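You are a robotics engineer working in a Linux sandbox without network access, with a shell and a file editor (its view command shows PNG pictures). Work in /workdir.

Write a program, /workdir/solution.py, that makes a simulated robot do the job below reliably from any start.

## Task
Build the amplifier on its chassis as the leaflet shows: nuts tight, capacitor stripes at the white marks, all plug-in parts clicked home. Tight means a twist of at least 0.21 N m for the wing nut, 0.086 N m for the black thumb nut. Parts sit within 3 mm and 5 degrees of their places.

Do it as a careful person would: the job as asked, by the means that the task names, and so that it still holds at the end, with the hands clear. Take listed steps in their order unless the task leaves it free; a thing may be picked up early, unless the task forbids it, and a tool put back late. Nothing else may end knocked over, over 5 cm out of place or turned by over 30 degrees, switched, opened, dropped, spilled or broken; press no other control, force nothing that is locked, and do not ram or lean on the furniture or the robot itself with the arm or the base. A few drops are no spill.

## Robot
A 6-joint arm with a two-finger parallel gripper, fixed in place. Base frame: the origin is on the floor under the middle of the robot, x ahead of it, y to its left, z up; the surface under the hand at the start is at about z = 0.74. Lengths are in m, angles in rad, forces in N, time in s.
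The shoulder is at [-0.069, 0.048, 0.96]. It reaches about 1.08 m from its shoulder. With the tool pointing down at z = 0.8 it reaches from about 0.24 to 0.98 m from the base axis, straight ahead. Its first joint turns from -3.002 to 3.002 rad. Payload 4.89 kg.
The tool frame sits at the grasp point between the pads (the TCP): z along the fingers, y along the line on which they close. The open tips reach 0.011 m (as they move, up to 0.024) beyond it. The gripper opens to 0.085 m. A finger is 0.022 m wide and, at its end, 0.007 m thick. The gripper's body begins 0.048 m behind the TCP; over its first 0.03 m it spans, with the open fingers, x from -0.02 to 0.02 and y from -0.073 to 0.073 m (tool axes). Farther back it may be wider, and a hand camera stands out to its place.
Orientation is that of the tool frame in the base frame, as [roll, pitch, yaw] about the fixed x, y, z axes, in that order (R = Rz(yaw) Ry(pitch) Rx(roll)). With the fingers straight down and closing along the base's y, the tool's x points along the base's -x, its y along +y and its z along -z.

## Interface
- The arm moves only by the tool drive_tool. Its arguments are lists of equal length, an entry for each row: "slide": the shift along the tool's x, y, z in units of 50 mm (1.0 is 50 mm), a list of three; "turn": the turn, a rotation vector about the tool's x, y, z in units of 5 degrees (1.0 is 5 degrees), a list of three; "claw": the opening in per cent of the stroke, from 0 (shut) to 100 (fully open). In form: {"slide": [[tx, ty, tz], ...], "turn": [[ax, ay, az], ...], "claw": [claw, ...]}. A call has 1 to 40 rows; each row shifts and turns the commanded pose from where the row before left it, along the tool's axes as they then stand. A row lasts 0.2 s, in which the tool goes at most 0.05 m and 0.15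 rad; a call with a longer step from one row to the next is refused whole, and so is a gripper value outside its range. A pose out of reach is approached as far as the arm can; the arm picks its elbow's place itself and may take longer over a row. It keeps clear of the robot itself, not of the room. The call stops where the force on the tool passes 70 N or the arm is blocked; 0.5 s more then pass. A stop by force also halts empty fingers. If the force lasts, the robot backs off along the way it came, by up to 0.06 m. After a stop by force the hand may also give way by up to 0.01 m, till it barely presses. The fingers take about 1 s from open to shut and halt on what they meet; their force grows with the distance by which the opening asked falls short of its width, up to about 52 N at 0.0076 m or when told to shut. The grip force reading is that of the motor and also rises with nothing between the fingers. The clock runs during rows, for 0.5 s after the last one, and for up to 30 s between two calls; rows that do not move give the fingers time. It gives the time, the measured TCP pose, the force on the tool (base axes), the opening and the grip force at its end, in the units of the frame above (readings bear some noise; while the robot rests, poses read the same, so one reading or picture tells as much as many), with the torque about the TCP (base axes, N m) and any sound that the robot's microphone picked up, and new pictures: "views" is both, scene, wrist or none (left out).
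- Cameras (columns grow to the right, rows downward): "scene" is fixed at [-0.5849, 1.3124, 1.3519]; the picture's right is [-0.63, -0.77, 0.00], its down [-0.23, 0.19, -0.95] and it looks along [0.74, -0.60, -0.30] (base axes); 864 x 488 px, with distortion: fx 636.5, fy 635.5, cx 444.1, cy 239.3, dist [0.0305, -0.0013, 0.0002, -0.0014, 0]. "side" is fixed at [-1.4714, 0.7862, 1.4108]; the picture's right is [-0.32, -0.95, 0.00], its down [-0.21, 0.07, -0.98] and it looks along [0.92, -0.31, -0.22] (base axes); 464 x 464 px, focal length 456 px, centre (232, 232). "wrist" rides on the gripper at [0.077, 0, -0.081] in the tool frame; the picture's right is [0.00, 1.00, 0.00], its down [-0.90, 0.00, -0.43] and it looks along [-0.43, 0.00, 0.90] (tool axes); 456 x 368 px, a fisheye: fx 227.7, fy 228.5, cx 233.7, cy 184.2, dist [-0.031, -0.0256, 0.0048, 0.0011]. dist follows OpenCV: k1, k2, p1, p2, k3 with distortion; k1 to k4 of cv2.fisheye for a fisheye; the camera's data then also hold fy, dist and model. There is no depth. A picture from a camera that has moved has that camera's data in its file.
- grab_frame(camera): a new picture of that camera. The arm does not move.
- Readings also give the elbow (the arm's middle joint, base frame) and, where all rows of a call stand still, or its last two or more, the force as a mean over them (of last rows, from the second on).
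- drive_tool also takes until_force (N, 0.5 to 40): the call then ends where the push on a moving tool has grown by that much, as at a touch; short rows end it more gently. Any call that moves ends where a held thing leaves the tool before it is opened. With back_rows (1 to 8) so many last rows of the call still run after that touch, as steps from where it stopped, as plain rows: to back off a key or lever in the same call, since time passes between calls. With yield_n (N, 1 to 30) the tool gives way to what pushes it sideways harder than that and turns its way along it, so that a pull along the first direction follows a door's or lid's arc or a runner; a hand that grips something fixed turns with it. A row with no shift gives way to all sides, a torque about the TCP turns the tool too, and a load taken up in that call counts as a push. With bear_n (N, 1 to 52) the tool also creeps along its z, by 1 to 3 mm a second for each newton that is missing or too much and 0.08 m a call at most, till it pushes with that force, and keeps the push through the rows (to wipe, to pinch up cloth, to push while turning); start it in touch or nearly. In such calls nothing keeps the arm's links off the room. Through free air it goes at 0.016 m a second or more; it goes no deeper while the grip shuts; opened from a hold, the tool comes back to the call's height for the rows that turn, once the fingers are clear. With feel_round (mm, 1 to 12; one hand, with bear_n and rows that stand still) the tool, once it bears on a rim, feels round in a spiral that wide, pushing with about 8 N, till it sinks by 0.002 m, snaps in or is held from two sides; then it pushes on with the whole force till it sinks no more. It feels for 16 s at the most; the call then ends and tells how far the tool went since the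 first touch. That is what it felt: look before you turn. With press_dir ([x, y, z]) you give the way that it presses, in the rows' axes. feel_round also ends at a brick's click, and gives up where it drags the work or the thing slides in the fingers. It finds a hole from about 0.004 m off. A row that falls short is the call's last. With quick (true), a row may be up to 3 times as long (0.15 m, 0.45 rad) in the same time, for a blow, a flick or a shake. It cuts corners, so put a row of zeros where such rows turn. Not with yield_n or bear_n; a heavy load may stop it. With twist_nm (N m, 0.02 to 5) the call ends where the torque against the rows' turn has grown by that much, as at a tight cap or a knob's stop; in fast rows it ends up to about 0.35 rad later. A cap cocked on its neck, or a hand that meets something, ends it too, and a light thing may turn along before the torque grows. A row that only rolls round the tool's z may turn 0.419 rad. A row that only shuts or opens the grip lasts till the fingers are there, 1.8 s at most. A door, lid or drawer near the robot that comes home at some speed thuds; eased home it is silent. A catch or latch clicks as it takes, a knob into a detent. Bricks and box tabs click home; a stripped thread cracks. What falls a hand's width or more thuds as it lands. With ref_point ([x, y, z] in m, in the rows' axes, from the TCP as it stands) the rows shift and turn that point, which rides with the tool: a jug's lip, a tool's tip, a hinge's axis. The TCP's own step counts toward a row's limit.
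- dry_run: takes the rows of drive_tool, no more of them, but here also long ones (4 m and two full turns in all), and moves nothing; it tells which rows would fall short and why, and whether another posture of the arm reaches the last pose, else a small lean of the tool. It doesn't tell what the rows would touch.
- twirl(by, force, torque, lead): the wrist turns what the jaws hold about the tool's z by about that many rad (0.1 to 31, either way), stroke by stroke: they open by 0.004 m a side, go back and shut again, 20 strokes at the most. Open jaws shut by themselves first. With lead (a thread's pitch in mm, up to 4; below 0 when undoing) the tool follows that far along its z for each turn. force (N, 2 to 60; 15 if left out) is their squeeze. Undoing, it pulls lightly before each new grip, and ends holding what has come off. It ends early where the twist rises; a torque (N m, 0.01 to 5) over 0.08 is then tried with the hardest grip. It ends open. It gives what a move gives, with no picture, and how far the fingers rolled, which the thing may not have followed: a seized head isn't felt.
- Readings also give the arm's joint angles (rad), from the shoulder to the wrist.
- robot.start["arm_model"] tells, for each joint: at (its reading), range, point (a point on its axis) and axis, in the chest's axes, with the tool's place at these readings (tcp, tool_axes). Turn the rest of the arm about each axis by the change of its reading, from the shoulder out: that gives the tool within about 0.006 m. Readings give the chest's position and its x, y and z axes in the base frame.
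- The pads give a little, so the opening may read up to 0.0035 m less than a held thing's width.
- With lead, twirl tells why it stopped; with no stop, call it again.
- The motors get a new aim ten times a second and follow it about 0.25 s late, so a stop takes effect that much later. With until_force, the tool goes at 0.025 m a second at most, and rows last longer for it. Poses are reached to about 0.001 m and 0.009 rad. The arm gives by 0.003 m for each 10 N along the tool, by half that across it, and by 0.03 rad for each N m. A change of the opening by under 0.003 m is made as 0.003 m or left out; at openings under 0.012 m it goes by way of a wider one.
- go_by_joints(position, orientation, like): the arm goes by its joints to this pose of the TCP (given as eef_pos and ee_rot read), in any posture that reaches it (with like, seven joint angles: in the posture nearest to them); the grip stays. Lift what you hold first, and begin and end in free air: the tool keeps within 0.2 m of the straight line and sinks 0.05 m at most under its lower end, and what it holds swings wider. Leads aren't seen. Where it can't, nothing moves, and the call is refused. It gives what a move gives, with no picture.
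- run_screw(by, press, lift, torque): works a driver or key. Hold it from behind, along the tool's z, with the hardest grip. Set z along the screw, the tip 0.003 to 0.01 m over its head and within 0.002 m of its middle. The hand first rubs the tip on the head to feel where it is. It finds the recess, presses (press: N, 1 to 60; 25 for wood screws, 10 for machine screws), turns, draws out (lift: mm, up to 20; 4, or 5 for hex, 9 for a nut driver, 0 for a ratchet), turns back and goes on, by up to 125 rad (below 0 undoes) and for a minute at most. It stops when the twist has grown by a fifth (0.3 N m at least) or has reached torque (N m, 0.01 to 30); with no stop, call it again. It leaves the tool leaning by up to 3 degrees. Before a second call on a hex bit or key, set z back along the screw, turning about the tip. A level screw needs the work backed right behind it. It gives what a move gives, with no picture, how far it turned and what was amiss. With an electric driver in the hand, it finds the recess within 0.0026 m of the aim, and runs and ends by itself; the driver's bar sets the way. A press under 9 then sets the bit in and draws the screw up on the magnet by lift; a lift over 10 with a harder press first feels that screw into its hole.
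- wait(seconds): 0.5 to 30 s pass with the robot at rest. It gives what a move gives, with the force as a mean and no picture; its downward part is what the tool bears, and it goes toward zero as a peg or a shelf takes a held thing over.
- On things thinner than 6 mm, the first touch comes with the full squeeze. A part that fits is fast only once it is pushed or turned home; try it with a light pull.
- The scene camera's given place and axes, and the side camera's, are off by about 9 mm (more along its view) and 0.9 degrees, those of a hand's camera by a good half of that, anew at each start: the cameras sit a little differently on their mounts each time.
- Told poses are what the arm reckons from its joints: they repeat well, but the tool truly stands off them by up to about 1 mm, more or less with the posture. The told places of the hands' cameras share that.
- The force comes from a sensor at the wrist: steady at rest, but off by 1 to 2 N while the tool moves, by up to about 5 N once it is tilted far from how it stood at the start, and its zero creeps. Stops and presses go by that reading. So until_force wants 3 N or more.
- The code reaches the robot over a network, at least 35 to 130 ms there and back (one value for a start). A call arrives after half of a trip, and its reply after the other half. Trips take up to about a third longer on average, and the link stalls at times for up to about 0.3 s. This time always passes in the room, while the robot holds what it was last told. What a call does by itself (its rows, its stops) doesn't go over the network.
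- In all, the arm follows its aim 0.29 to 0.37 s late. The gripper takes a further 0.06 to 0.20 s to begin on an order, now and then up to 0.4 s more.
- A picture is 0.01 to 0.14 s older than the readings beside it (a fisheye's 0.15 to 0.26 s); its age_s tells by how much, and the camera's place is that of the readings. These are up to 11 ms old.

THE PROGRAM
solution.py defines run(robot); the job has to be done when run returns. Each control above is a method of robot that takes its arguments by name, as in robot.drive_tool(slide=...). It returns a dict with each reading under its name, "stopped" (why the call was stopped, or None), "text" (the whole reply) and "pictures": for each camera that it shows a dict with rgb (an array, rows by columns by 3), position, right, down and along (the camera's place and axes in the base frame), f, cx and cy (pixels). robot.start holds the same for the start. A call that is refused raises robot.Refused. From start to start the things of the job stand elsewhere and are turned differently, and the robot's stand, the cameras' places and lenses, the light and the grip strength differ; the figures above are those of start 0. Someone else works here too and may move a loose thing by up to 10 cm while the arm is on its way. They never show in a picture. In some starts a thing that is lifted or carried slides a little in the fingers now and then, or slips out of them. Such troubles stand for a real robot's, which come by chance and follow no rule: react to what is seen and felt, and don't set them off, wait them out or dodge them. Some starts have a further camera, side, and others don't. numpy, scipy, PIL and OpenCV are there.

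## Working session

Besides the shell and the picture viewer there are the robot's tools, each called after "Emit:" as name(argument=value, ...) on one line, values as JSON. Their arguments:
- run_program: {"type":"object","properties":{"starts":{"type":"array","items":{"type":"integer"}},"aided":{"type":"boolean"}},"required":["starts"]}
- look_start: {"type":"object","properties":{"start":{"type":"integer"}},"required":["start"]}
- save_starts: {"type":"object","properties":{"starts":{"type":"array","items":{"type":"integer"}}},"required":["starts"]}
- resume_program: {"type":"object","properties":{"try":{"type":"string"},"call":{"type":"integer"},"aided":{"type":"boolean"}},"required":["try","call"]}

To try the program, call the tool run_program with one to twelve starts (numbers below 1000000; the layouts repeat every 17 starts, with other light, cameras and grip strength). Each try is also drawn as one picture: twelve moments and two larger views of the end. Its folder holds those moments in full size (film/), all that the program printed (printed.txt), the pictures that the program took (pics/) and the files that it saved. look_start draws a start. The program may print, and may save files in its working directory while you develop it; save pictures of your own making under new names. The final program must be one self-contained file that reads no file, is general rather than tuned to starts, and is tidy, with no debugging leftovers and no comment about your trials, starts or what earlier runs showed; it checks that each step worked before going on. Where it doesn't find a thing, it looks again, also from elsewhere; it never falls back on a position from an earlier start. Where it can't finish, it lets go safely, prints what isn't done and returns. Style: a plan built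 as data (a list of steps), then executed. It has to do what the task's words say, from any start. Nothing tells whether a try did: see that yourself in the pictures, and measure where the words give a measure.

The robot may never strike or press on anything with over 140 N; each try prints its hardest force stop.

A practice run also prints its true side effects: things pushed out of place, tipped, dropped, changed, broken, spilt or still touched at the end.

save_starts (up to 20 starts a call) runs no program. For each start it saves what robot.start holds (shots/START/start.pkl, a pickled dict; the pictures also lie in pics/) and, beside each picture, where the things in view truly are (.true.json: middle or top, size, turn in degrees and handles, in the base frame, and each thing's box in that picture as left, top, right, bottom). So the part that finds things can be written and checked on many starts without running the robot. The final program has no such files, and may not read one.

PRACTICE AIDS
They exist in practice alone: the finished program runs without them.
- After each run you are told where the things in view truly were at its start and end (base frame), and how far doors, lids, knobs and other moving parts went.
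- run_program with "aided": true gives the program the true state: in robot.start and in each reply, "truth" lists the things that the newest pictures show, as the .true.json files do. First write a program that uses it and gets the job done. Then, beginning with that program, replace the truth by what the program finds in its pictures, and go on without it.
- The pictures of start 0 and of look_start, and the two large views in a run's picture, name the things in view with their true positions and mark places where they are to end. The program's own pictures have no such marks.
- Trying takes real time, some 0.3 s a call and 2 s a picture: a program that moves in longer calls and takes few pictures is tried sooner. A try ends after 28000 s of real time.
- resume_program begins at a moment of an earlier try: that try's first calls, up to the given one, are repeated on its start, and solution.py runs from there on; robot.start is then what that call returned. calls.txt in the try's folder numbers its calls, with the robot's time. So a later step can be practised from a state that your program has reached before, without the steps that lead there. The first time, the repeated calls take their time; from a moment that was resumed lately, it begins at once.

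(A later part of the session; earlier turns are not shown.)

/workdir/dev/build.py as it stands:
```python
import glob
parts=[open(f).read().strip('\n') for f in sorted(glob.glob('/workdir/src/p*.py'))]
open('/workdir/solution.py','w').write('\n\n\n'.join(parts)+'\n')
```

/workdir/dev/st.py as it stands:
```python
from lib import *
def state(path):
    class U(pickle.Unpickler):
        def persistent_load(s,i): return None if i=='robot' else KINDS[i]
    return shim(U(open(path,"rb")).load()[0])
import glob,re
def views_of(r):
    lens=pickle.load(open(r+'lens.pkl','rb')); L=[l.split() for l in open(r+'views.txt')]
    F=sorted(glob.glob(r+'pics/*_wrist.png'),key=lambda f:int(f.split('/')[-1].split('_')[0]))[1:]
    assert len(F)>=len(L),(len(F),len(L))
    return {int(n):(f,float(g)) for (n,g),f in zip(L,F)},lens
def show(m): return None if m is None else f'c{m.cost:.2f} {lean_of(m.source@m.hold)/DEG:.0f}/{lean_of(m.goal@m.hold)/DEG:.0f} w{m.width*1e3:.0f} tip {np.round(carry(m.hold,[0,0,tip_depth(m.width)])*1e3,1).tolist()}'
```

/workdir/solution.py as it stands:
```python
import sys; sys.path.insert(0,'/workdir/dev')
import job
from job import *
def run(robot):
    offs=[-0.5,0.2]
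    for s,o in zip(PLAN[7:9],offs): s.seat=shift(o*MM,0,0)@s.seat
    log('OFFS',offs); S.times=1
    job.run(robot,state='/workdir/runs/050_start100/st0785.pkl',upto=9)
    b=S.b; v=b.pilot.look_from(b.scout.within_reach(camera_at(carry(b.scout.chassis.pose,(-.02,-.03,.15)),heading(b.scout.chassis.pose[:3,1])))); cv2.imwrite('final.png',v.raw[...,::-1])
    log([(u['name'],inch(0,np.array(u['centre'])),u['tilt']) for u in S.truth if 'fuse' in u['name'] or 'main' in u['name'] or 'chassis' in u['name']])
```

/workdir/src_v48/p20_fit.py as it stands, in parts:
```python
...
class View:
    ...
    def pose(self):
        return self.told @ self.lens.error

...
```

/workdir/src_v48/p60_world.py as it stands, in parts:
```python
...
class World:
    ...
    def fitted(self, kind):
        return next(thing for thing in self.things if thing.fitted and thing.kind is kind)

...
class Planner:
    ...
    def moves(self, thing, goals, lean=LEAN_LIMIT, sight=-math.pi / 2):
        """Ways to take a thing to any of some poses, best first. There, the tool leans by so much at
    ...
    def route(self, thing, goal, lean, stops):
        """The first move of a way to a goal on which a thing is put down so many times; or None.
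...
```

```bash
cd /workdir; rm -rf src_v48; cp -r src src_v48; sed -i 's/offs=\[0.9,-1.0\]/offs=[-0.5,0.2]/' solution.py; cat > dev/t_sight.py <<'EOF'
from st import *
import sys
for r in sorted(glob.glob('/workdir/runs/050_start*/'))+sorted(glob.glob('/workdir/runs/048_start*/')):
    out=[]
    if not os.path.exists(r+'log.txt'): continue
    L=open(r+'log.txt').read().split('\n')
    for name,k in (('main board',4),('left amplifier',13),('right amplifier',14)):
        n=[l.split()[0] for l in L if f'== {name}' in l][:1]
        if not n: continue
        try: b=state(r+f'st{int(n[0]):04d}.pkl')
        except Exception as e: out.append('?'); continue
        s=PLAN[k]; T=[t for t in b.world.things if t.kind is s.kind and not t.fitted and not t.doubted]
        if not T: out.append('none'); continue
        t=max(T,key=lambda t:t.likeness); g=b.world.fitted(s.base).pose@s.seat
        old=next(iter(b.planner.moves(t,[g],s.lean)),None); new=b.planner.route(t,g,s.lean,0)
        sh=lambda m: show(m) and ' '.join(show(m).split()[:3])
        out.append(sh(old) if sh(old)==sh(new) else f'<<{sh(old)} -> {sh(new) or "via "+str(sh(b.planner.route(t,g,s.lean,1)))}>>')
    print(r[14:],out,flush=True)
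EOF
cd dev; timeout 560 python t_sight.py
```

```text
050_start100/ ['c-0.96 0/0 w20', 'c-0.21 30/60 w38', 'c0.34 30/60 w38']
050_start101/ ['c-0.99 0/0 w20', '<<c-0.05 30/60 w38 -> via c-0.85 0/0 w38>>', 'c-0.17 30/60 w38']
050_start102/ ['c-1.00 0/0 w20', 'c-0.13 30/60 w38', None]
050_start103/ ['c-0.87 15/15 w20', None, 'c-0.09 30/60 w38']
050_start104/ ['c-0.86 30/30 w20', 'c-0.18 30/60 w38', 'c0.11 30/60 w38']
050_start105/ ['c-0.94 0/0 w20', '<<c0.02 30/60 w38 -> via c-0.86 0/0 w38>>', 'c-0.15 30/60 w38']
050_start94/ ['c-0.95 0/0 w20', None, '<<c-0.09 30/60 w38 -> c-0.02 30/60 w38>>']
050_start95/ ['c-0.97 15/15 w20', 'c-0.16 30/60 w38', 'c-0.14 30/60 w38']
050_start96/ ['c-0.88 15/15 w20', None, None]
050_start97/ ['c-0.99 0/0 w20', '<<c-0.04 30/60 w38 -> via c-0.86 0/0 w38>>', '<<c-0.09 30/60 w38 -> via c-0.86 0/0 w38>>']
050_start98/ ['c-0.81 15/15 w12', None, '<<c0.01 45/45 w38 -> c0.03 45/45 w38>>']
050_start99/ ['c-0.97 0/0 w20']
048_start78/ ['c-0.97 15/15 w20', 'c-0.14 30/60 w38', 'c-0.06 30/60 w38']
048_start79/ ['c-0.88 15/15 w20', None, None]
048_start80/ []
048_start81/ []
048_start82/ ['c-0.97 0/0 w20']
048_start83/ ['c-0.96 0/0 w20', 'c-0.21 30/60 w38', 'c0.12 30/60 w38']
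048_start84/ []
048_start85/ ['c-1.00 0/0 w20']
048_start86/ ['c-0.87 15/15 w20']
048_start87/ ['c-0.86 30/30 w20', 'c-0.18 30/60 w38', 'c0.11 30/60 w38']
048_start89/ ['c-0.65 30/30 w12', 'c-0.14 30/60 w38', 'c-0.20 30/60 w38']
048_start93/ ['c-0.83 15/15 w12', '<<c0.21 30/60 w38 -> via c-0.86 0/0 w38>>', 'c0.22 30/60 w38']
```

Emit:
resume_program(try="050_start100", call=785, aided=true)

```text
start 100: the program ran to its end; ended at 1593 s after 99 calls; force stops 0; side effects: none; picture: runs/057_start100/film.png
truly, at the start (base frame, m): rubber pad middle [0.185, 0.609, 0.762], turned -41.0 degrees; ring transformer middle [0.261, 0.787, 0.755], turned 78.0 degrees; clamp disc middle [0.242, 0.673, 0.762], turned -41.0 degrees; green main board middle [0.862, 0.278, 0.753], turned 36.0 degrees; wing nut middle [0.413, 0.607, 0.746], turned 8.0 degrees; black thumb nut middle [0.13, 0.555, 0.748], turned -15.0 degrees; black thumb nut middle [0.157, 0.713, 0.748], turned -172.0 degrees; yellow fuse cover middle [0.686, 0.186, 0.749], turned -51.0 degrees; blue relay middle [0.059, 0.477, 0.746], turned 30.0 degrees; striped capacitor middle [0.38, 0.13, 0.752], turned 136.0 degrees; striped capacitor middle [0.588, 0.054, 0.752], turned 65.0 degrees; red amplifier card middle [0.597, 0.44, 0.747], turned -85.0 degrees; red amplifier card middle [0.723, 0.386, 0.747], turned -145.0 degrees; blue control board middle [0.535, 0.482, 0.755], turned 144.0 degrees; grey ribbed knob middle [0.5, 0.12, 0.748], turned 61.0 degrees; grey ribbed knob middle [0.612, 0.317, 0.748], turned -100.0 degrees
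truly, at the end (base frame, m): rubber pad middle [0.333, 0.5, 0.75], turned -14.0 degrees; ring transformer middle [0.332, 0.5, 0.767], turned 62.0 degrees; clamp disc middle [0.332, 0.5, 0.784], turned -58.0 degrees; green main board middle [0.449, 0.383, 0.773], turned -45.0 degrees; wing nut middle [0.332, 0.5, 0.794], turned 88.0 degrees; black thumb nut middle [0.424, 0.494, 0.772], turned -19.0 degrees; black thumb nut middle [0.473, 0.272, 0.772], turned -24.0 degrees; white ceramic fuse middle [0.389, 0.416, 0.773], turned -45.0 degrees; white ceramic fuse middle [0.373, 0.402, 0.773], turned -45.0 degrees; yellow fuse cover middle [0.686, 0.186, 0.749], turned -51.0 degrees; blue relay middle [0.059, 0.477, 0.746], turned 30.0 degrees; striped capacitor middle [0.38, 0.13, 0.752], turned 136.0 degrees; striped capacitor middle [0.588, 0.054, 0.752], turned 65.0 degrees; red amplifier card middle [0.597, 0.44, 0.747], turned -85.0 degrees; red amplifier card middle [0.723, 0.386, 0.747], turned -145.0 degrees; blue control board middle [0.535, 0.482, 0.755], turned 144.0 degrees
```

```bash
cd /workdir; grep -v "examine\|hover\|take" runs/057_start100/log.txt | cut -c1-250
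```

```text
0 OFFS [-0.5, 0.2]
785 == back fuse clock 0 real 0
808   hold [0.7, 0.0, -0.0] [0.0, -0.0, -0.1] 0.14 [1.4, 0.0, -1.0] [0.1, 0.0, -0.1] 0.15 | true amic fuse d[-1.0, -0.6, 0.6] tilt 15
809   lined up: off [0.2, -0.7] [3.9, -1.9, -2.0]
809   base [-0.6, -1.0, -0.0] 0.64
815   heard: snap
815   sink 5.2:2 4.2:5 3.5:8 2.4:11 1.5:14* F [-2.6, -1.1, 12.8]
820 == front fuse clock 1486 real 74
843   hold [0.9, 0.1, 0.1] [0.0, -0.0, -0.0] 0.31 [1.0, 0.1, -0.1] [0.0, 0.0, -0.1] 0.31 | true amic fuse d[-1.0, 0.2, 0.3] tilt 15
844   lined up: off [0.0, -0.6] [4.7, 1.6, 0.0]
844   base [0.1, -0.0, -0.0] 0.62
852   sink 4.8:1 4.1:4 3.2:8 3.1:13 2.3:15 1.1:17 1.0:22 F [-4.4, -3.0, 21.7]
863   shove 0.1:2(2) 0.1:3(2) 0.2:6(2) 0.4:8(2) 2.2:6(1) 2.3:8(1) 2.3:12(2) 2.4:14(1) 2.2:3(2)
866   PRESS
877   heard: snap
877   sink -1.0:-0 -2.2:-0 -3.1:0 -3.2:2 -3.3:5 -3.5:7 -4.6:7* F [-1.2, -1.0, 7.7]
881   pressed None
884 [('green main board', [47.1, 0.3, 32.8], 0), ('white ceramic fuse', [-18.6, -19.2, 32.8], 15), ('white ceramic fuse', [-19.8, -40.4, 32.8], 17), ('yellow fuse cover', [353.8, 30.5, 8.8], 0)]
```

```bash
cd /workdir; cat src/p50*.py
```

```text
# ---------------------------------------------------------------- telling paints apart

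def likelihoods(view, colours):
    """The log-likelihood of every paint (last axis) for a view's colours, over an unknown one's."""
    result = np.empty(colours.shape[:-1] + (len(COLOURS),), np.float32)
    burnt_out = (colours * view.tint > 247) @ [1, 2, 4]
    for pattern in np.unique(burnt_out):
        where = burnt_out == pattern
        some, doubt = colours[where], np.diag([4.5 + 14 * (pattern >> k & 1) for k in range(3)]) ** 2
        for k, colour in enumerate(0.9 * COLOURS):
            cover = 0.27 ** 2 * np.outer(colour, colour) + GLOSS[k] ** 2 + doubt
            misfit = (((some - colour) @ np.linalg.inv(cover)) * (some - colour)).sum(-1)
            result[where, k] = 13 - 4.5 * np.log1p(misfit / 6) - 0.5 * np.linalg.slogdet(cover)[1]
    return result


def likeliest_paints(view):
    """For every pixel its paint's number; -1 for an unknown one, HAND where nothing shows."""
    if view.paints is None:
        odds = likelihoods(view, view.image())
        view.paints = np.where(odds.max(-1) > -0.5, odds.argmax(-1), -1)
        view.paints[view.paints == HAND] = BLACK
        bench = cv2.morphologyEx(np.uint8(view.paints == BENCH), cv2.MORPH_OPEN, np.ones((3, 3)))
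        _, labels, stats, _ = cv2.connectedComponentsWithStats(bench, connectivity=4)
        view.paints[(view.paints == BENCH) & ((stats[labels, cv2.CC_STAT_AREA] < 1500) | (bench == 0))] = -1
        pixels = np.mgrid[:odds.shape[1], :odds.shape[0]].T
        fingers = trace([(finger_solids(view.gap), view.tool)], view.eye,
                        view.rays(pixels[::2, ::2].reshape(-1, 2)))[1] == HAND
        fingers = cv2.resize(np.uint8(fingers.reshape(pixels[::2, ::2].shape[:2])), odds.shape[1::-1])
        view.paints[~view.shows(pixels) | (cv2.dilate(fingers, np.ones((19, 19))) > 0)] = HAND
    return view.paints


def paints_at(view, points):
    paints = likeliest_paints(view)
    pixels = np.clip(np.rint(view.pixels(points)).astype(int), 0, np.array(paints.shape[::-1]) - 1)
    return paints[pixels[..., 1], pixels[..., 0]]


def paint_numbers(names):
    return [PAINT_NAMES.index(name) for name in names.split()]


# ---------------------------------------------------------------- recognising parts

CELL = 0.002


class Window:
    """The pixels of a view around a point, in which a thing of some radius is sought."""

    def __init__(self, view, point, radius, reach, around=()):
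        self.view = view
        per_metre = view.focal[0] / length(point - view.eye)
        self.step = max(0.8, radius * per_metre / (18 if radius < 0.1 else 36))
        self.reach = int(reach * per_metre / self.step + 1)
        half = int(1.1 * radius * per_metre / self.step + 4) + self.reach
        pixels = view.pixels(point) + self.step * np.mgrid[-half:half + 1, -half:half + 1].T
        inner = (slice(self.reach, -self.reach),) * 2
        ways = view.rays(pixels)
        self.ways = ways[inner]
        hand = (finger_solids(view.gap), view.tool)
        behind = trace([hand, *around], view.eye, ways.reshape(-1, 3))[1].reshape(ways.shape[:2])
        shown = view.shows(pixels, 2) & (cv2.dilate(np.uint8(behind == HAND), np.ones((3, 3))) == 0)
        odds = likelihoods(view, view.sample(pixels, 1 if self.step < 2 else 2))
        self.paints = 1 / (1 + np.exp(np.maximum(odds.max(-1, keepdims=True), 0) - odds - 2))
        self.ground = np.maximum(np.take_along_axis(self.paints, behind[..., None], -1)[..., 0],
                                 self.paints[..., [BENCH, WOOD]].max(-1))
        self.paints[~shown], self.ground[~shown] = 0.4, 0.7
        self.bare = np.float32(behind == BENCH)

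    def match(self, kind, pose):
        """How alike the kind looks here, from 0 to 1, and the pose slid to where it does most."""
        depth, paint, _, _ = trace([(kind.solids, pose)], self.view.eye, self.ways.reshape(-1, 3))
        paint = np.where(np.isfinite(depth), paint, -1).reshape(self.ways.shape[:2])
        body = np.uint8(paint >= 0)
        if not body.any() or body.all():
            return 0.0, pose

        def mean(picture, mask):
            return cv2.matchTemplate(np.ascontiguousarray(picture), np.float32(mask / mask.sum()),
                                     cv2.TM_CCORR)

        masks = {k: paint == k for k in np.unique(paint) if k >= 0}
        weights = {k: mask.sum() ** 0.6 for k, mask in masks.items()}
        inside = sum(weights[k] * mean(self.paints[..., k], mask) for k, mask in masks.items())
        own = self.paints[..., list(masks)].max(-1)
        outside = mean(np.maximum(self.ground * (1 - 0.6 * own * self.bare), 0.6 * (1 - own)),
                       cv2.dilate(body, np.ones((7, 7))) > body)
        scores = inside / sum(weights.values()) * outside
        cell = np.array(np.unravel_index(scores.argmax(), scores.shape))
        middle = kind.middle_at(pose)
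        there = self.view.pixels(middle) + (cell[::-1] - self.reach) * self.step
        return float(scores.max()), shift(*self.view.on_level(there, middle[2]) - middle) @ pose


def orientations(kind, stances, step=15):
    """A kind's orientations on a level, as far as they look different."""
    for stance in stances:
        upright, level = abs(stance[2, 2]) > 0.99, abs(stance[2, 2]) < 0.01
        for yaw in np.arange(0, 360 / (kind.twins if upright else 1 + (level and kind.two_ended)), step):
            yield turn(yaw * DEG * Z) @ stance


def tumbled(kind):
    """Stances all round, for a part that may lean on something. The main board is too broad to tip over."""
    tilts = (10, 20) if kind is BOARD else range(0, 91 if kind.two_ended else 181, 30)
    for tilt in tilts:
        count = 1 if tilt in (0, 180) else 12 if 60 <= tilt <= 120 else 8
        for spin in np.arange(0, 360 / kind.twins, 360 / count):
            yield turn(tilt * DEG * Y) @ turn(spin * DEG * Z)


def recognise(views, kind, point, level, reach, around=(), stances=None):
    """The score and pose of a kind that rests on a level, about where the first view sees a point.

    The first view proposes poses, and all views judge them.
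    """
    view = views[0]
    window = Window(view, point, kind.radius, reach, around)
    found = []
    for orientation in orientations(kind, stances or kind.stances):
        height = kind.middle_at(kind.resting(orientation, point, level))[2]
        place = view.on_level(view.pixels(point), height)
        found.append(window.match(kind, kind.resting(orientation, place, level)))
    found.sort(key=lambda match: -match[0])
    others = [Window(other, kind.middle_at(found[0][1]), 1.2 * kind.radius, 2 * MM, around)
              for other in views[1:]]
    return max(((np.mean([score] + [other.match(kind, pose)[0] for other in others]), pose)
                for score, pose in found[:12]), key=lambda match: match[0])


def recognise_in_turn(views, *sought):
    """As recognise, but each of the views proposes poses."""
    return max((recognise(views[k:] + views[:k], *sought) for k in range(len(views))),
               key=lambda match: match[0])


def clash(kind, pose, around):
    """What speaks against a pose in which some of a part's bulk would lie within other things."""
    depths = [np.full(len(kind.core), 1.0)]
    for solids, other in around:
        points = carry(inverse(other) @ pose, kind.core)
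        depths += [solid.distance(points) for solid in solids]
    return 2 * np.mean(np.min(depths, 0) < -0.5 * MM)


def borne_out(views, kind, pose, leeway, around):
    """The pose near a guess that fits best, and its merit where false looks are likely."""
    pose, fit = fit_pose(views, kind.solids, pose, leeway, around, WIDE_TO_FINE, strict=True)
    windows = [Window(view, kind.middle_at(pose), kind.radius, MM, around) for view in views]
    likeness = np.mean([window.match(kind, pose)[0] for window in windows])
    return fit + likeness - clash(kind, pose, around), pose


def by_stripe(views, pose):
    """A capacitor's pose, spun and perhaps turned over to where views show its stripe on its top."""
    angles = np.arange(120) * 3 * DEG
    ways = np.c_[np.cos(angles), np.sin(angles), 0 * angles]
    ring = (np.multiply.outer((7.5, 8.5, 9.5), ways) + STRIPE_TOP * Z) * MM
    options = []
    for end in (pose, CAPACITOR.turned_over(pose)):
        points = carry(end, ring)
        lights = [view.sample(view.pixels(points)).mean((0, 2)) for view in views
                  if unit(view.eye - points[0, 0]) @ end[:3, 2] > 0.25]
        if not lights:
            options.append((0.0, end))
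            continue
        light = np.mean([light - np.median(light) for light in lights], 0)
        sectors = (ways @ ways.T > math.cos(20 * DEG)) @ light / 13
        white = (ways @ ways[sectors.argmax()] > 0.7) * np.clip(2 * light / (sectors.max() + 1) - 0.5, 0, 1)
        options.append((sectors.max() - 25, end @ turn(heading(white @ ways) * Z)))
    return max(options, key=lambda option: option[0])[1]


def best_views(views, point, count):
    """The nearest views that show a point well."""
    ring = point + 0.012 * np.array([X, -X, Y, -Y])
    good = [view for view in views if (paints_at(view, ring) != HAND).all()]
    return sorted(good, key=lambda view: length(view.eye - point))[:count]


def patches(view, kind, level):
    """The middles of a view's patches that have a kind's colours and could be of its size."""
    mask = np.isin(likeliest_paints(view), paint_numbers(kind.colours))
    _, _, stats, centres = cv2.connectedComponentsWithStats(np.uint8(mask))
    for (*_, wide, high, area), centre in zip(stats[1:], centres[1:]):
        point = view.on_level(centre, level + kind.middle[2])
        far = length(point - view.eye)
        across = 2 * kind.radius * view.focal[0] / far
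        if (view.eye[2] - level > 0.6 * far and area > max(6, 0.04 * across ** 2)
                and max(wide, high) < 1.4 * across + 4):
            yield point


def changes(view, kind, level, newer=()):
    """The points where something other than wood has turned up since the earlier view.

    newer are models of things that are known to have come since.
    """
    cells = cells_under(view, level + kind.middle[2])
    old, new = (either.sample(either.pixels(cells), 1.5) for either in (view.earlier, view))
    paints = paints_at(view, cells)
    shown = (paints != HAND) & (paints_at(view.earlier, cells) != HAND)
    new *= np.median(old[shown] / (new[shown] + 1), 0)
    slack = 5 + 0.06 * old + 0.15 * cv2.morphologyEx(old, cv2.MORPH_GRADIENT, np.ones((3, 3)))
    changed = shown & (np.abs(new - old) > slack).any(-1) & ~np.isin(paints, (BENCH, WOOD))
    changed[changed] = np.isinf(trace(newer, view.eye, unit(cells[changed] - view.eye))[0])
    return cells[peaks(changed, kind)]


def cells_under(view, height):
    return level_cells(shift(*view.eye[:2], height), (-0.25, -0.25), (0.25, 0.25), CELL)


def peaks(marked, kind):
    """The cells round which marked ones gather to about a kind's size."""
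    share = cv2.GaussianBlur(np.float32(marked), (0, 0), 0.4 * kind.radius / CELL)
    return (share > 0.12) & (share == cv2.dilate(share, np.ones((int(kind.radius / CELL),) * 2)))


def sightings(views, kind, level, wanted, around=(), hints=patches, stances=None):
    """Scores and poses, best first, of what looks like a kind at the points that are wanted."""
    tried, found = [], []
    for point, view in sorted(((point, view) for view in views for point in hints(view, kind, level)
                               if wanted(point)), key=lambda pair: length(pair[0] - pair[1].eye)):
        if all(length((point - other)[:2]) > 0.7 * kind.radius + 0.004 for other in tried):
            tried.append(point)
            judges = [view] + [other for other in best_views(views, point, 3) if other is not view]
            found.append(recognise(judges[:3], kind, point, level, 0.5 * kind.radius, around, stances))
    return sorted(found, key=lambda match: -match[0])


# ---------------------------------------------------------------- big things, seen from above

def level_cells(frame, low, high, pitch):
    xs, ys = (np.arange(a, b, pitch) for a, b in zip(low, high))
    return carry(frame, np.stack([*np.meshgrid(xs, ys), np.zeros((len(ys), len(xs)))], -1))


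def best_oblong(filled, bare, pitch, half, yaws, open_back=False):
    """The score, cell and yaw of the oblong that is best filled and has a bare rim round it."""
    reach = int((length(half) + 0.03) / pitch)
    offsets = np.mgrid[-reach:reach + 1, -reach:reach + 1].T * pitch
    found = []
    for yaw in yaws:
        local = offsets @ turn(yaw * Z)[:2, :2]
        beyond = (np.abs(local) - half).max(-1)
        rim = (beyond > 0.003) & (beyond < 0.025) & (local[..., 1] < (half[1] if open_back else 1))
        inside, rim = np.float32((beyond < 0) / (beyond < 0).sum()), np.float32(rim / rim.sum())
        score = (cv2.filter2D(np.float32(filled), -1, inside - rim)
                 * np.minimum(1, 2 * cv2.filter2D(np.float32(bare), -1, rim)))
        found.append((score.max(), np.unravel_index(score.argmax(), score.shape), yaw))
    return max(found)


def chassis_guess(view):
    """Where a view shows a blue-grey oblong of the chassis's size with wood round it, or None."""
    cells = level_cells(shift(*view.eye[:2], BENCH_HEIGHT + 0.012), (-0.65, -0.65), (0.65, 0.65), 0.005)
    paints = paints_at(view, cells)
    score, cell, yaw = best_oblong(np.isin(paints, paint_numbers('chassis grey steel navy blue fins')),
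                                   paints == BENCH, 0.005, (0.162, 0.082), np.arange(60) * 3 * DEG)
    return shift(*cells[cell][:2], BENCH_HEIGHT) @ turn(yaw * Z) if score > 0.45 else None


def fit_chassis(view, guess):
    stages = ((4, 5), (3, 4), (2, 3))
    return max((fit_pose([view], CHASSIS.solids, guess @ turn(yaw * Z), (0.03, 0.03) + ON_LEVEL[2:],
                         (), stages) for yaw in (0, math.pi)), key=lambda fit: fit[1])


class Relief:
    """How high unknown things may stand on the bench: all space that no view shows to be empty."""

    LOW, HIGH, PITCH = np.array([-0.85, -0.5]), np.array([0.9, 0.65]), 0.005

    def __init__(self, views, frame):
        self.frame = frame
        self.cells = level_cells(frame, self.LOW, self.HIGH, self.PITCH)
        paints = np.array([paints_at(view, self.cells) for view in views])
        seen, bare = (paints != HAND).sum(0), (paints == BENCH).sum(0)
        self.bare = bare > 0.2 * seen
        wide = cv2.morphologyEx(np.uint8(self.bare), cv2.MORPH_OPEN, np.ones((9, 9)))
        self.bench = cv2.fillConvexPoly(0 * wide, cv2.convexHull(cv2.findNonZero(wide)), 1) > 0
        covered = np.uint8(self.bench & ~self.bare & (seen > 1))
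        standing = cv2.morphologyEx(covered, cv2.MORPH_OPEN, np.ones((3, 3))) > 0
        self.heights = np.zeros(standing.shape, np.float32)
        for height in np.arange(0.01, 0.31, 0.01):
            self.heights[standing] = height
            paints = np.array([paints_at(view, self.cells[standing] + height * Z) for view in views])
            standing[standing] = (paints == BENCH).sum(0) < np.clip((paints != HAND).sum(0) / 3, 1, 2)
        self.surveyed = self.heights.copy()

    def leaflet(self):
        """The pose of the leaflet that stands behind the frame's origin, or None."""
        behind = np.abs(carry(inverse(self.frame), self.cells)[..., 0]) < 0.45
        score, cell, yaw = best_oblong((self.heights > 0) & behind, self.bare, self.PITCH,
                                       (0.212, 0.07), np.arange(-40, 41, 1.5) * DEG, open_back=True)
        pose = self.frame @ turn(yaw * Z)
        pose[:3, 3] = self.cells[cell]
        return pose @ shift(0, -0.07, 0) if score > 0.65 else None

    def leave_out(self, models):
        """Forgets what stands where some (kind, pose) do, down to what they rest on."""
        self.heights = self.surveyed.copy()
        for kind, pose in models:
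            corners = np.int32(np.rint(self.index(carry(pose, kind.corners))))
            mask = cv2.fillConvexPoly(np.zeros(self.heights.shape, np.uint8), cv2.convexHull(corners), 1)
            near = cv2.dilate(mask, np.ones((5, 5))) > 0
            under = max(0, kind.lowest(pose) - self.frame[2, 3] - 0.003)
            self.heights[near] = np.minimum(self.heights[near], under)

    def index(self, points):
        return (carry(inverse(self.frame), points)[..., :2] - self.LOW) / self.PITCH

    def at(self, picture, points):
        cells = np.clip(np.rint(self.index(points)).astype(int), 0, np.array(picture.shape[::-1]) - 1)
        return picture[cells[..., 1], cells[..., 0]]
```

```bash
cd /workdir; python dev/build.py; wc solution.py; awk 'length>110{print FILENAME":"FNR": "length}' src/*.py | tr '\n' ' '; python -m pyflakes solution.py 2>&1 | head; python - <<'EOF'
import ast,re,collections
s=open('/workdir/solution.py').read(); t=ast.parse(s)
words=collections.Counter(re.findall(r'[A-Za-z_]\w*',s))
names=set()
for n in ast.walk(t):
    if isinstance(n,(ast.FunctionDef,ast.ClassDef)): names.add(n.name)
    if isinstance(n,ast.Name) and isinstance(n.ctx,ast.Store): names.add(n.id)
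    if isinstance(n,ast.Attribute) and isinstance(n.ctx,ast.Store): names.add(n.attr)
print('once',[n for n in names if words[n]==1])
for f in ast.walk(t):
    if isinstance(f,ast.FunctionDef):
        loads={n.id for n in ast.walk(f) if isinstance(n,ast.Name) and isinstance(n.ctx,ast.Load)}
        st={n.id for n in ast.walk(f) if isinstance(n,ast.Name) and isinstance(n.ctx,ast.Store)}|{a.arg for a in f.args.args}
        u=st-loads-{'_','self'}
        if u: print(f.name,u)
print(re.findall(r'.*(?:open\(|pickle|truth|import ).*',s))
EOF
```

```text
  2512  14793 123868 solution.py
src/p30_models.py:141: 111 src/p60_world.py:285: 113 src/p60_world.py:316: 111 src/p60_world.py:342: 115 src/p75_scout.py:72: 111 src/p75_scout.py:159: 113 src/p75_scout.py:167: 112 src/p75_scout.py:185: 112 src/p80_handler.py:131: 116 
python3.13: No module named pyflakes
once ['slid_into_place', '__post_init__', 'run', 'Y_DOWN']
uprights {'eye'}
['import itertools', 'import math', 'from dataclasses import dataclass', 'import cv2', 'import numpy as np', 'from scipy.spatial.transform import Rotation']
```

```bash
cd /workdir; cat src/p10*.py; grep -n "best_slide\|slid_into_place" src/*.py dev/job.py dev/lib.py
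```

```text
# ---------------------------------------------------------------- solid models

# Colour under neutral light, and how far highlights may stray from it.
PAINTS = {
    'bench': ((182, 156, 118), 8), 'hand': ((40, 37, 33), 15), 'wood': ((140, 108, 72), 7),
    'chassis': ((96, 105, 111), 14), 'brass': ((110, 92, 42), 20), 'steel': ((148, 146, 140), 42),
    'black': ((48, 45, 41), 13), 'white': ((196, 190, 176), 22), 'grey': ((118, 114, 108), 20),
    'green': ((45, 96, 57), 11), 'blue': ((55, 82, 136), 26), 'navy': ((54, 51, 53), 17),
    'red': ((122, 48, 41), 19), 'yellow': ((192, 156, 55), 22), 'orange': ((165, 88, 40), 18),
    'fins': ((126, 124, 118), 36), 'gold': ((160, 130, 55), 12), 'paper': ((205, 200, 192), 15),
}
PAINT_NAMES = list(PAINTS)
COLOURS = np.array([colour for colour, _ in PAINTS.values()], float)
GLOSS = np.array([gloss for _, gloss in PAINTS.values()], float)
BENCH, HAND, WOOD, BLACK = (PAINT_NAMES.index(name) for name in ('bench', 'hand', 'wood', 'black'))


class Circle:
    def __init__(self, radius):
        self.radius = radius
        self.corners = radius * np.array([[math.cos(a), math.sin(a)]
                                          for a in np.arange(12) * math.tau / 12])

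    def crossing(self, start, ways):
        """Where rays enter and leave, with the normal and the number of the side at the entry."""
        a, b = np.maximum((ways ** 2).sum(1), 1e-12), ways @ start
        square = b * b - a * (start @ start - self.radius ** 2)
        root = np.sqrt(np.maximum(square, 0))
        enter = np.where(square > 0, (-b - root) / a, 1e3)
        leave = np.where(square > 0, (-b + root) / a, -1e3)
        normal = (start + ways * enter[:, None]) / self.radius
        return enter, leave, normal, np.zeros(len(ways), int)

    def rim(self, spacing):
        count = max(8, int(math.tau * self.radius / spacing))
        angles = (np.arange(count) + 0.5) * math.tau / count
        out = np.c_[np.cos(angles), np.sin(angles)]
        return self.radius * out, out @ [[0, 1], [-1, 0]]

    def uprights(self, eye):
        spread = math.acos(min(1.0, self.radius / max(length(eye), 1e-9)))
        angles = heading(eye) + np.array([-spread, spread])
        return self.radius * np.c_[np.cos(angles), np.sin(angles)]

    def distance(self, points):
        return np.hypot(points[:, 0], points[:, 1]) - self.radius


class Polygon:
    """Convex, with its corners counter-clockwise."""

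    def __init__(self, corners):
        self.corners = np.array(corners, float)
        self.sides = np.roll(self.corners, -1, 0) - self.corners
        self.normals = unit(self.sides) @ [[0, -1], [1, 0]]
        self.offsets = (self.normals * self.corners).sum(1)

    def crossing(self, start, ways):
        slope = ways @ self.normals.T
        t = (self.offsets - self.normals @ start) / np.where(np.abs(slope) < 1e-9, 1e-9, slope)
        entries = np.where(slope <= -1e-9, t, -1e3)
        side = entries.argmax(1)
        return entries.max(1), np.where(slope > -1e-9, t, 1e3).min(1), self.normals[side], side

    def rim(self, spacing):
        points, ways = [], []
        for corner, side in zip(self.corners, self.sides):
            count = max(1, int(length(side) / spacing))
            points.append(corner + np.outer((np.arange(count) + 0.5) / count, side))
            ways.append(np.tile(unit(side), (count, 1)))
        return np.vstack(points), np.vstack(ways)

    def uprights(self, eye):
        return self.corners

    def distance(self, points):
        return (self.normals @ points.T - self.offsets[:, None]).max(0)


def outline(size):
    """From millimetres: a diameter, a rectangle's two sides, or a list of corners."""
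    if np.ndim(size) == 0:
        return Circle(size * MM / 2)
    if np.ndim(size) == 1:
        return Polygon(np.array([[-1, -1], [1, -1], [1, 1], [-1, 1]]) * size * MM / 2)
    return Polygon(np.array(size) * MM)


class Solid:
    """An outline drawn out along one axis from span[0] to span[1] (mm), perhaps with a bore."""

    def __init__(self, paint, size, span, at=(0, 0), bore=None, axis=2, sharp=True):
        self.paint = PAINT_NAMES.index(paint)
        self.outline = outline(size)
        self.bore = None if bore is None else outline(bore)
        self.low, self.high = span[0] * MM, span[1] * MM
        self.axes = np.roll(np.eye(3), 2 - axis, 0)
        self.origin = np.array([at[0], at[1], 0]) * MM
        self.sharp = sharp
        self.corners = self.outward(self.drawn_out(self.outline.corners, (self.low, self.high)))
        self.middle = (self.corners.min(0) + self.corners.max(0)) / 2
        self.radius = lengths(self.corners - self.middle).max() * 1.04

    @staticmethod
    def drawn_out(points, heights):
        return np.vstack([np.c_[points, np.full(len(points), h)] for h in heights])

    def inward(self, points):
        return points @ self.axes.T - self.origin

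    def outward(self, points):
        return (points + self.origin) @ self.axes

    def cast(self, eye, ways):
        """For each ray: the depth of its hit (inf for none), the normal and the face's number."""
        start, ways = self.inward(eye), ways @ self.axes.T
        rise = np.where(np.abs(ways[:, 2]) < 1e-9, 1e-9, ways[:, 2])
        ends = np.array([(self.low - start[2]) / rise, (self.high - start[2]) / rise])
        enter, leave, normal, side = self.outline.crossing(start[:2], ways[:, :2])
        on_end = ends.min(0) > enter
        depth, leave = np.maximum(enter, ends.min(0)), np.minimum(leave, ends.max(0))
        normal = np.where(on_end[:, None], np.outer(-np.sign(rise), Z), np.c_[normal, 0 * rise])
        face = np.where(on_end, 0, 2 + side)
        if self.bore is not None:
            first, last, _, _ = self.bore.crossing(start[:2], ways[:, :2])
            inside = (first <= depth) & (depth < last)
            depth, face = np.where(inside, last, depth), np.where(inside, 1, face)
            normal[inside] = 0
        return np.where((depth < leave) & (depth > 0), depth, np.inf), normal @ self.axes, face

    def edges(self, eye, spacing):
        """Points on the edges that may show from the eye, and the edges' directions."""
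        points, ways = [], []
        for shape in filter(None, (self.outline, self.bore)):
            rim, along = shape.rim(spacing)
            points.append(self.drawn_out(rim, (self.low, self.high)))
            ways.append(self.drawn_out(along, (0, 0)))
        count = int((self.high - self.low) / spacing)
        if count:
            heights = self.low + (np.arange(count) + 0.5) / count * (self.high - self.low)
            points.append(self.drawn_out(self.outline.uprights(self.inward(eye)[:2]), heights))
            ways.append(np.tile(Z, (len(points[-1]), 1)))
        return self.outward(np.vstack(points)), np.vstack(ways) @ self.axes

    def distance(self, points):
        local = self.inward(points)
        across = self.outline.distance(local[:, :2])
        if self.bore is not None:
            across = np.maximum(across, -self.bore.distance(local[:, :2]))
        along = np.maximum(self.low - local[:, 2], local[:, 2] - self.high)
        return (np.hypot(np.maximum(across, 0), np.maximum(along, 0))
                + np.minimum(np.maximum(across, along), 0))


def trace(scene, eye, ways):
    """Casts rays into a list of (solids, pose): depth, paint, face number and normal of each."""
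    depth = np.full(len(ways), np.inf)
    paint, face = np.full(len(ways), BENCH), np.zeros(len(ways), int)
    normal = np.tile(Z, (len(ways), 1))
    number = 0
    for solids, pose in scene:
        start, local = carry(inverse(pose), eye), ways @ pose[:3, :3]
        for solid in solids:
            number += 16
            towards = solid.middle - start
            near = np.flatnonzero((local @ towards) ** 2 > towards @ towards - solid.radius ** 2)
            if len(near):
                t, out, side = solid.cast(start, local[near])
                first = t < depth[near] - 1e-6
                hit = near[first]
                depth[hit], paint[hit], face[hit] = t[first], solid.paint, number + side[first]
                normal[hit] = out[first] @ pose[:3, :3].T
    return depth, paint, face, normal
src/p20_fit.py:184:    def best_slide(self):
src/p20_fit.py:262:def slid_into_place(view, solids, pose, around=(), scale=2, reach=5):
src/p20_fit.py:264:    slide, score = Edges(view, solids, pose, around, scale, reach, spacing=2.5).best_slide()
```

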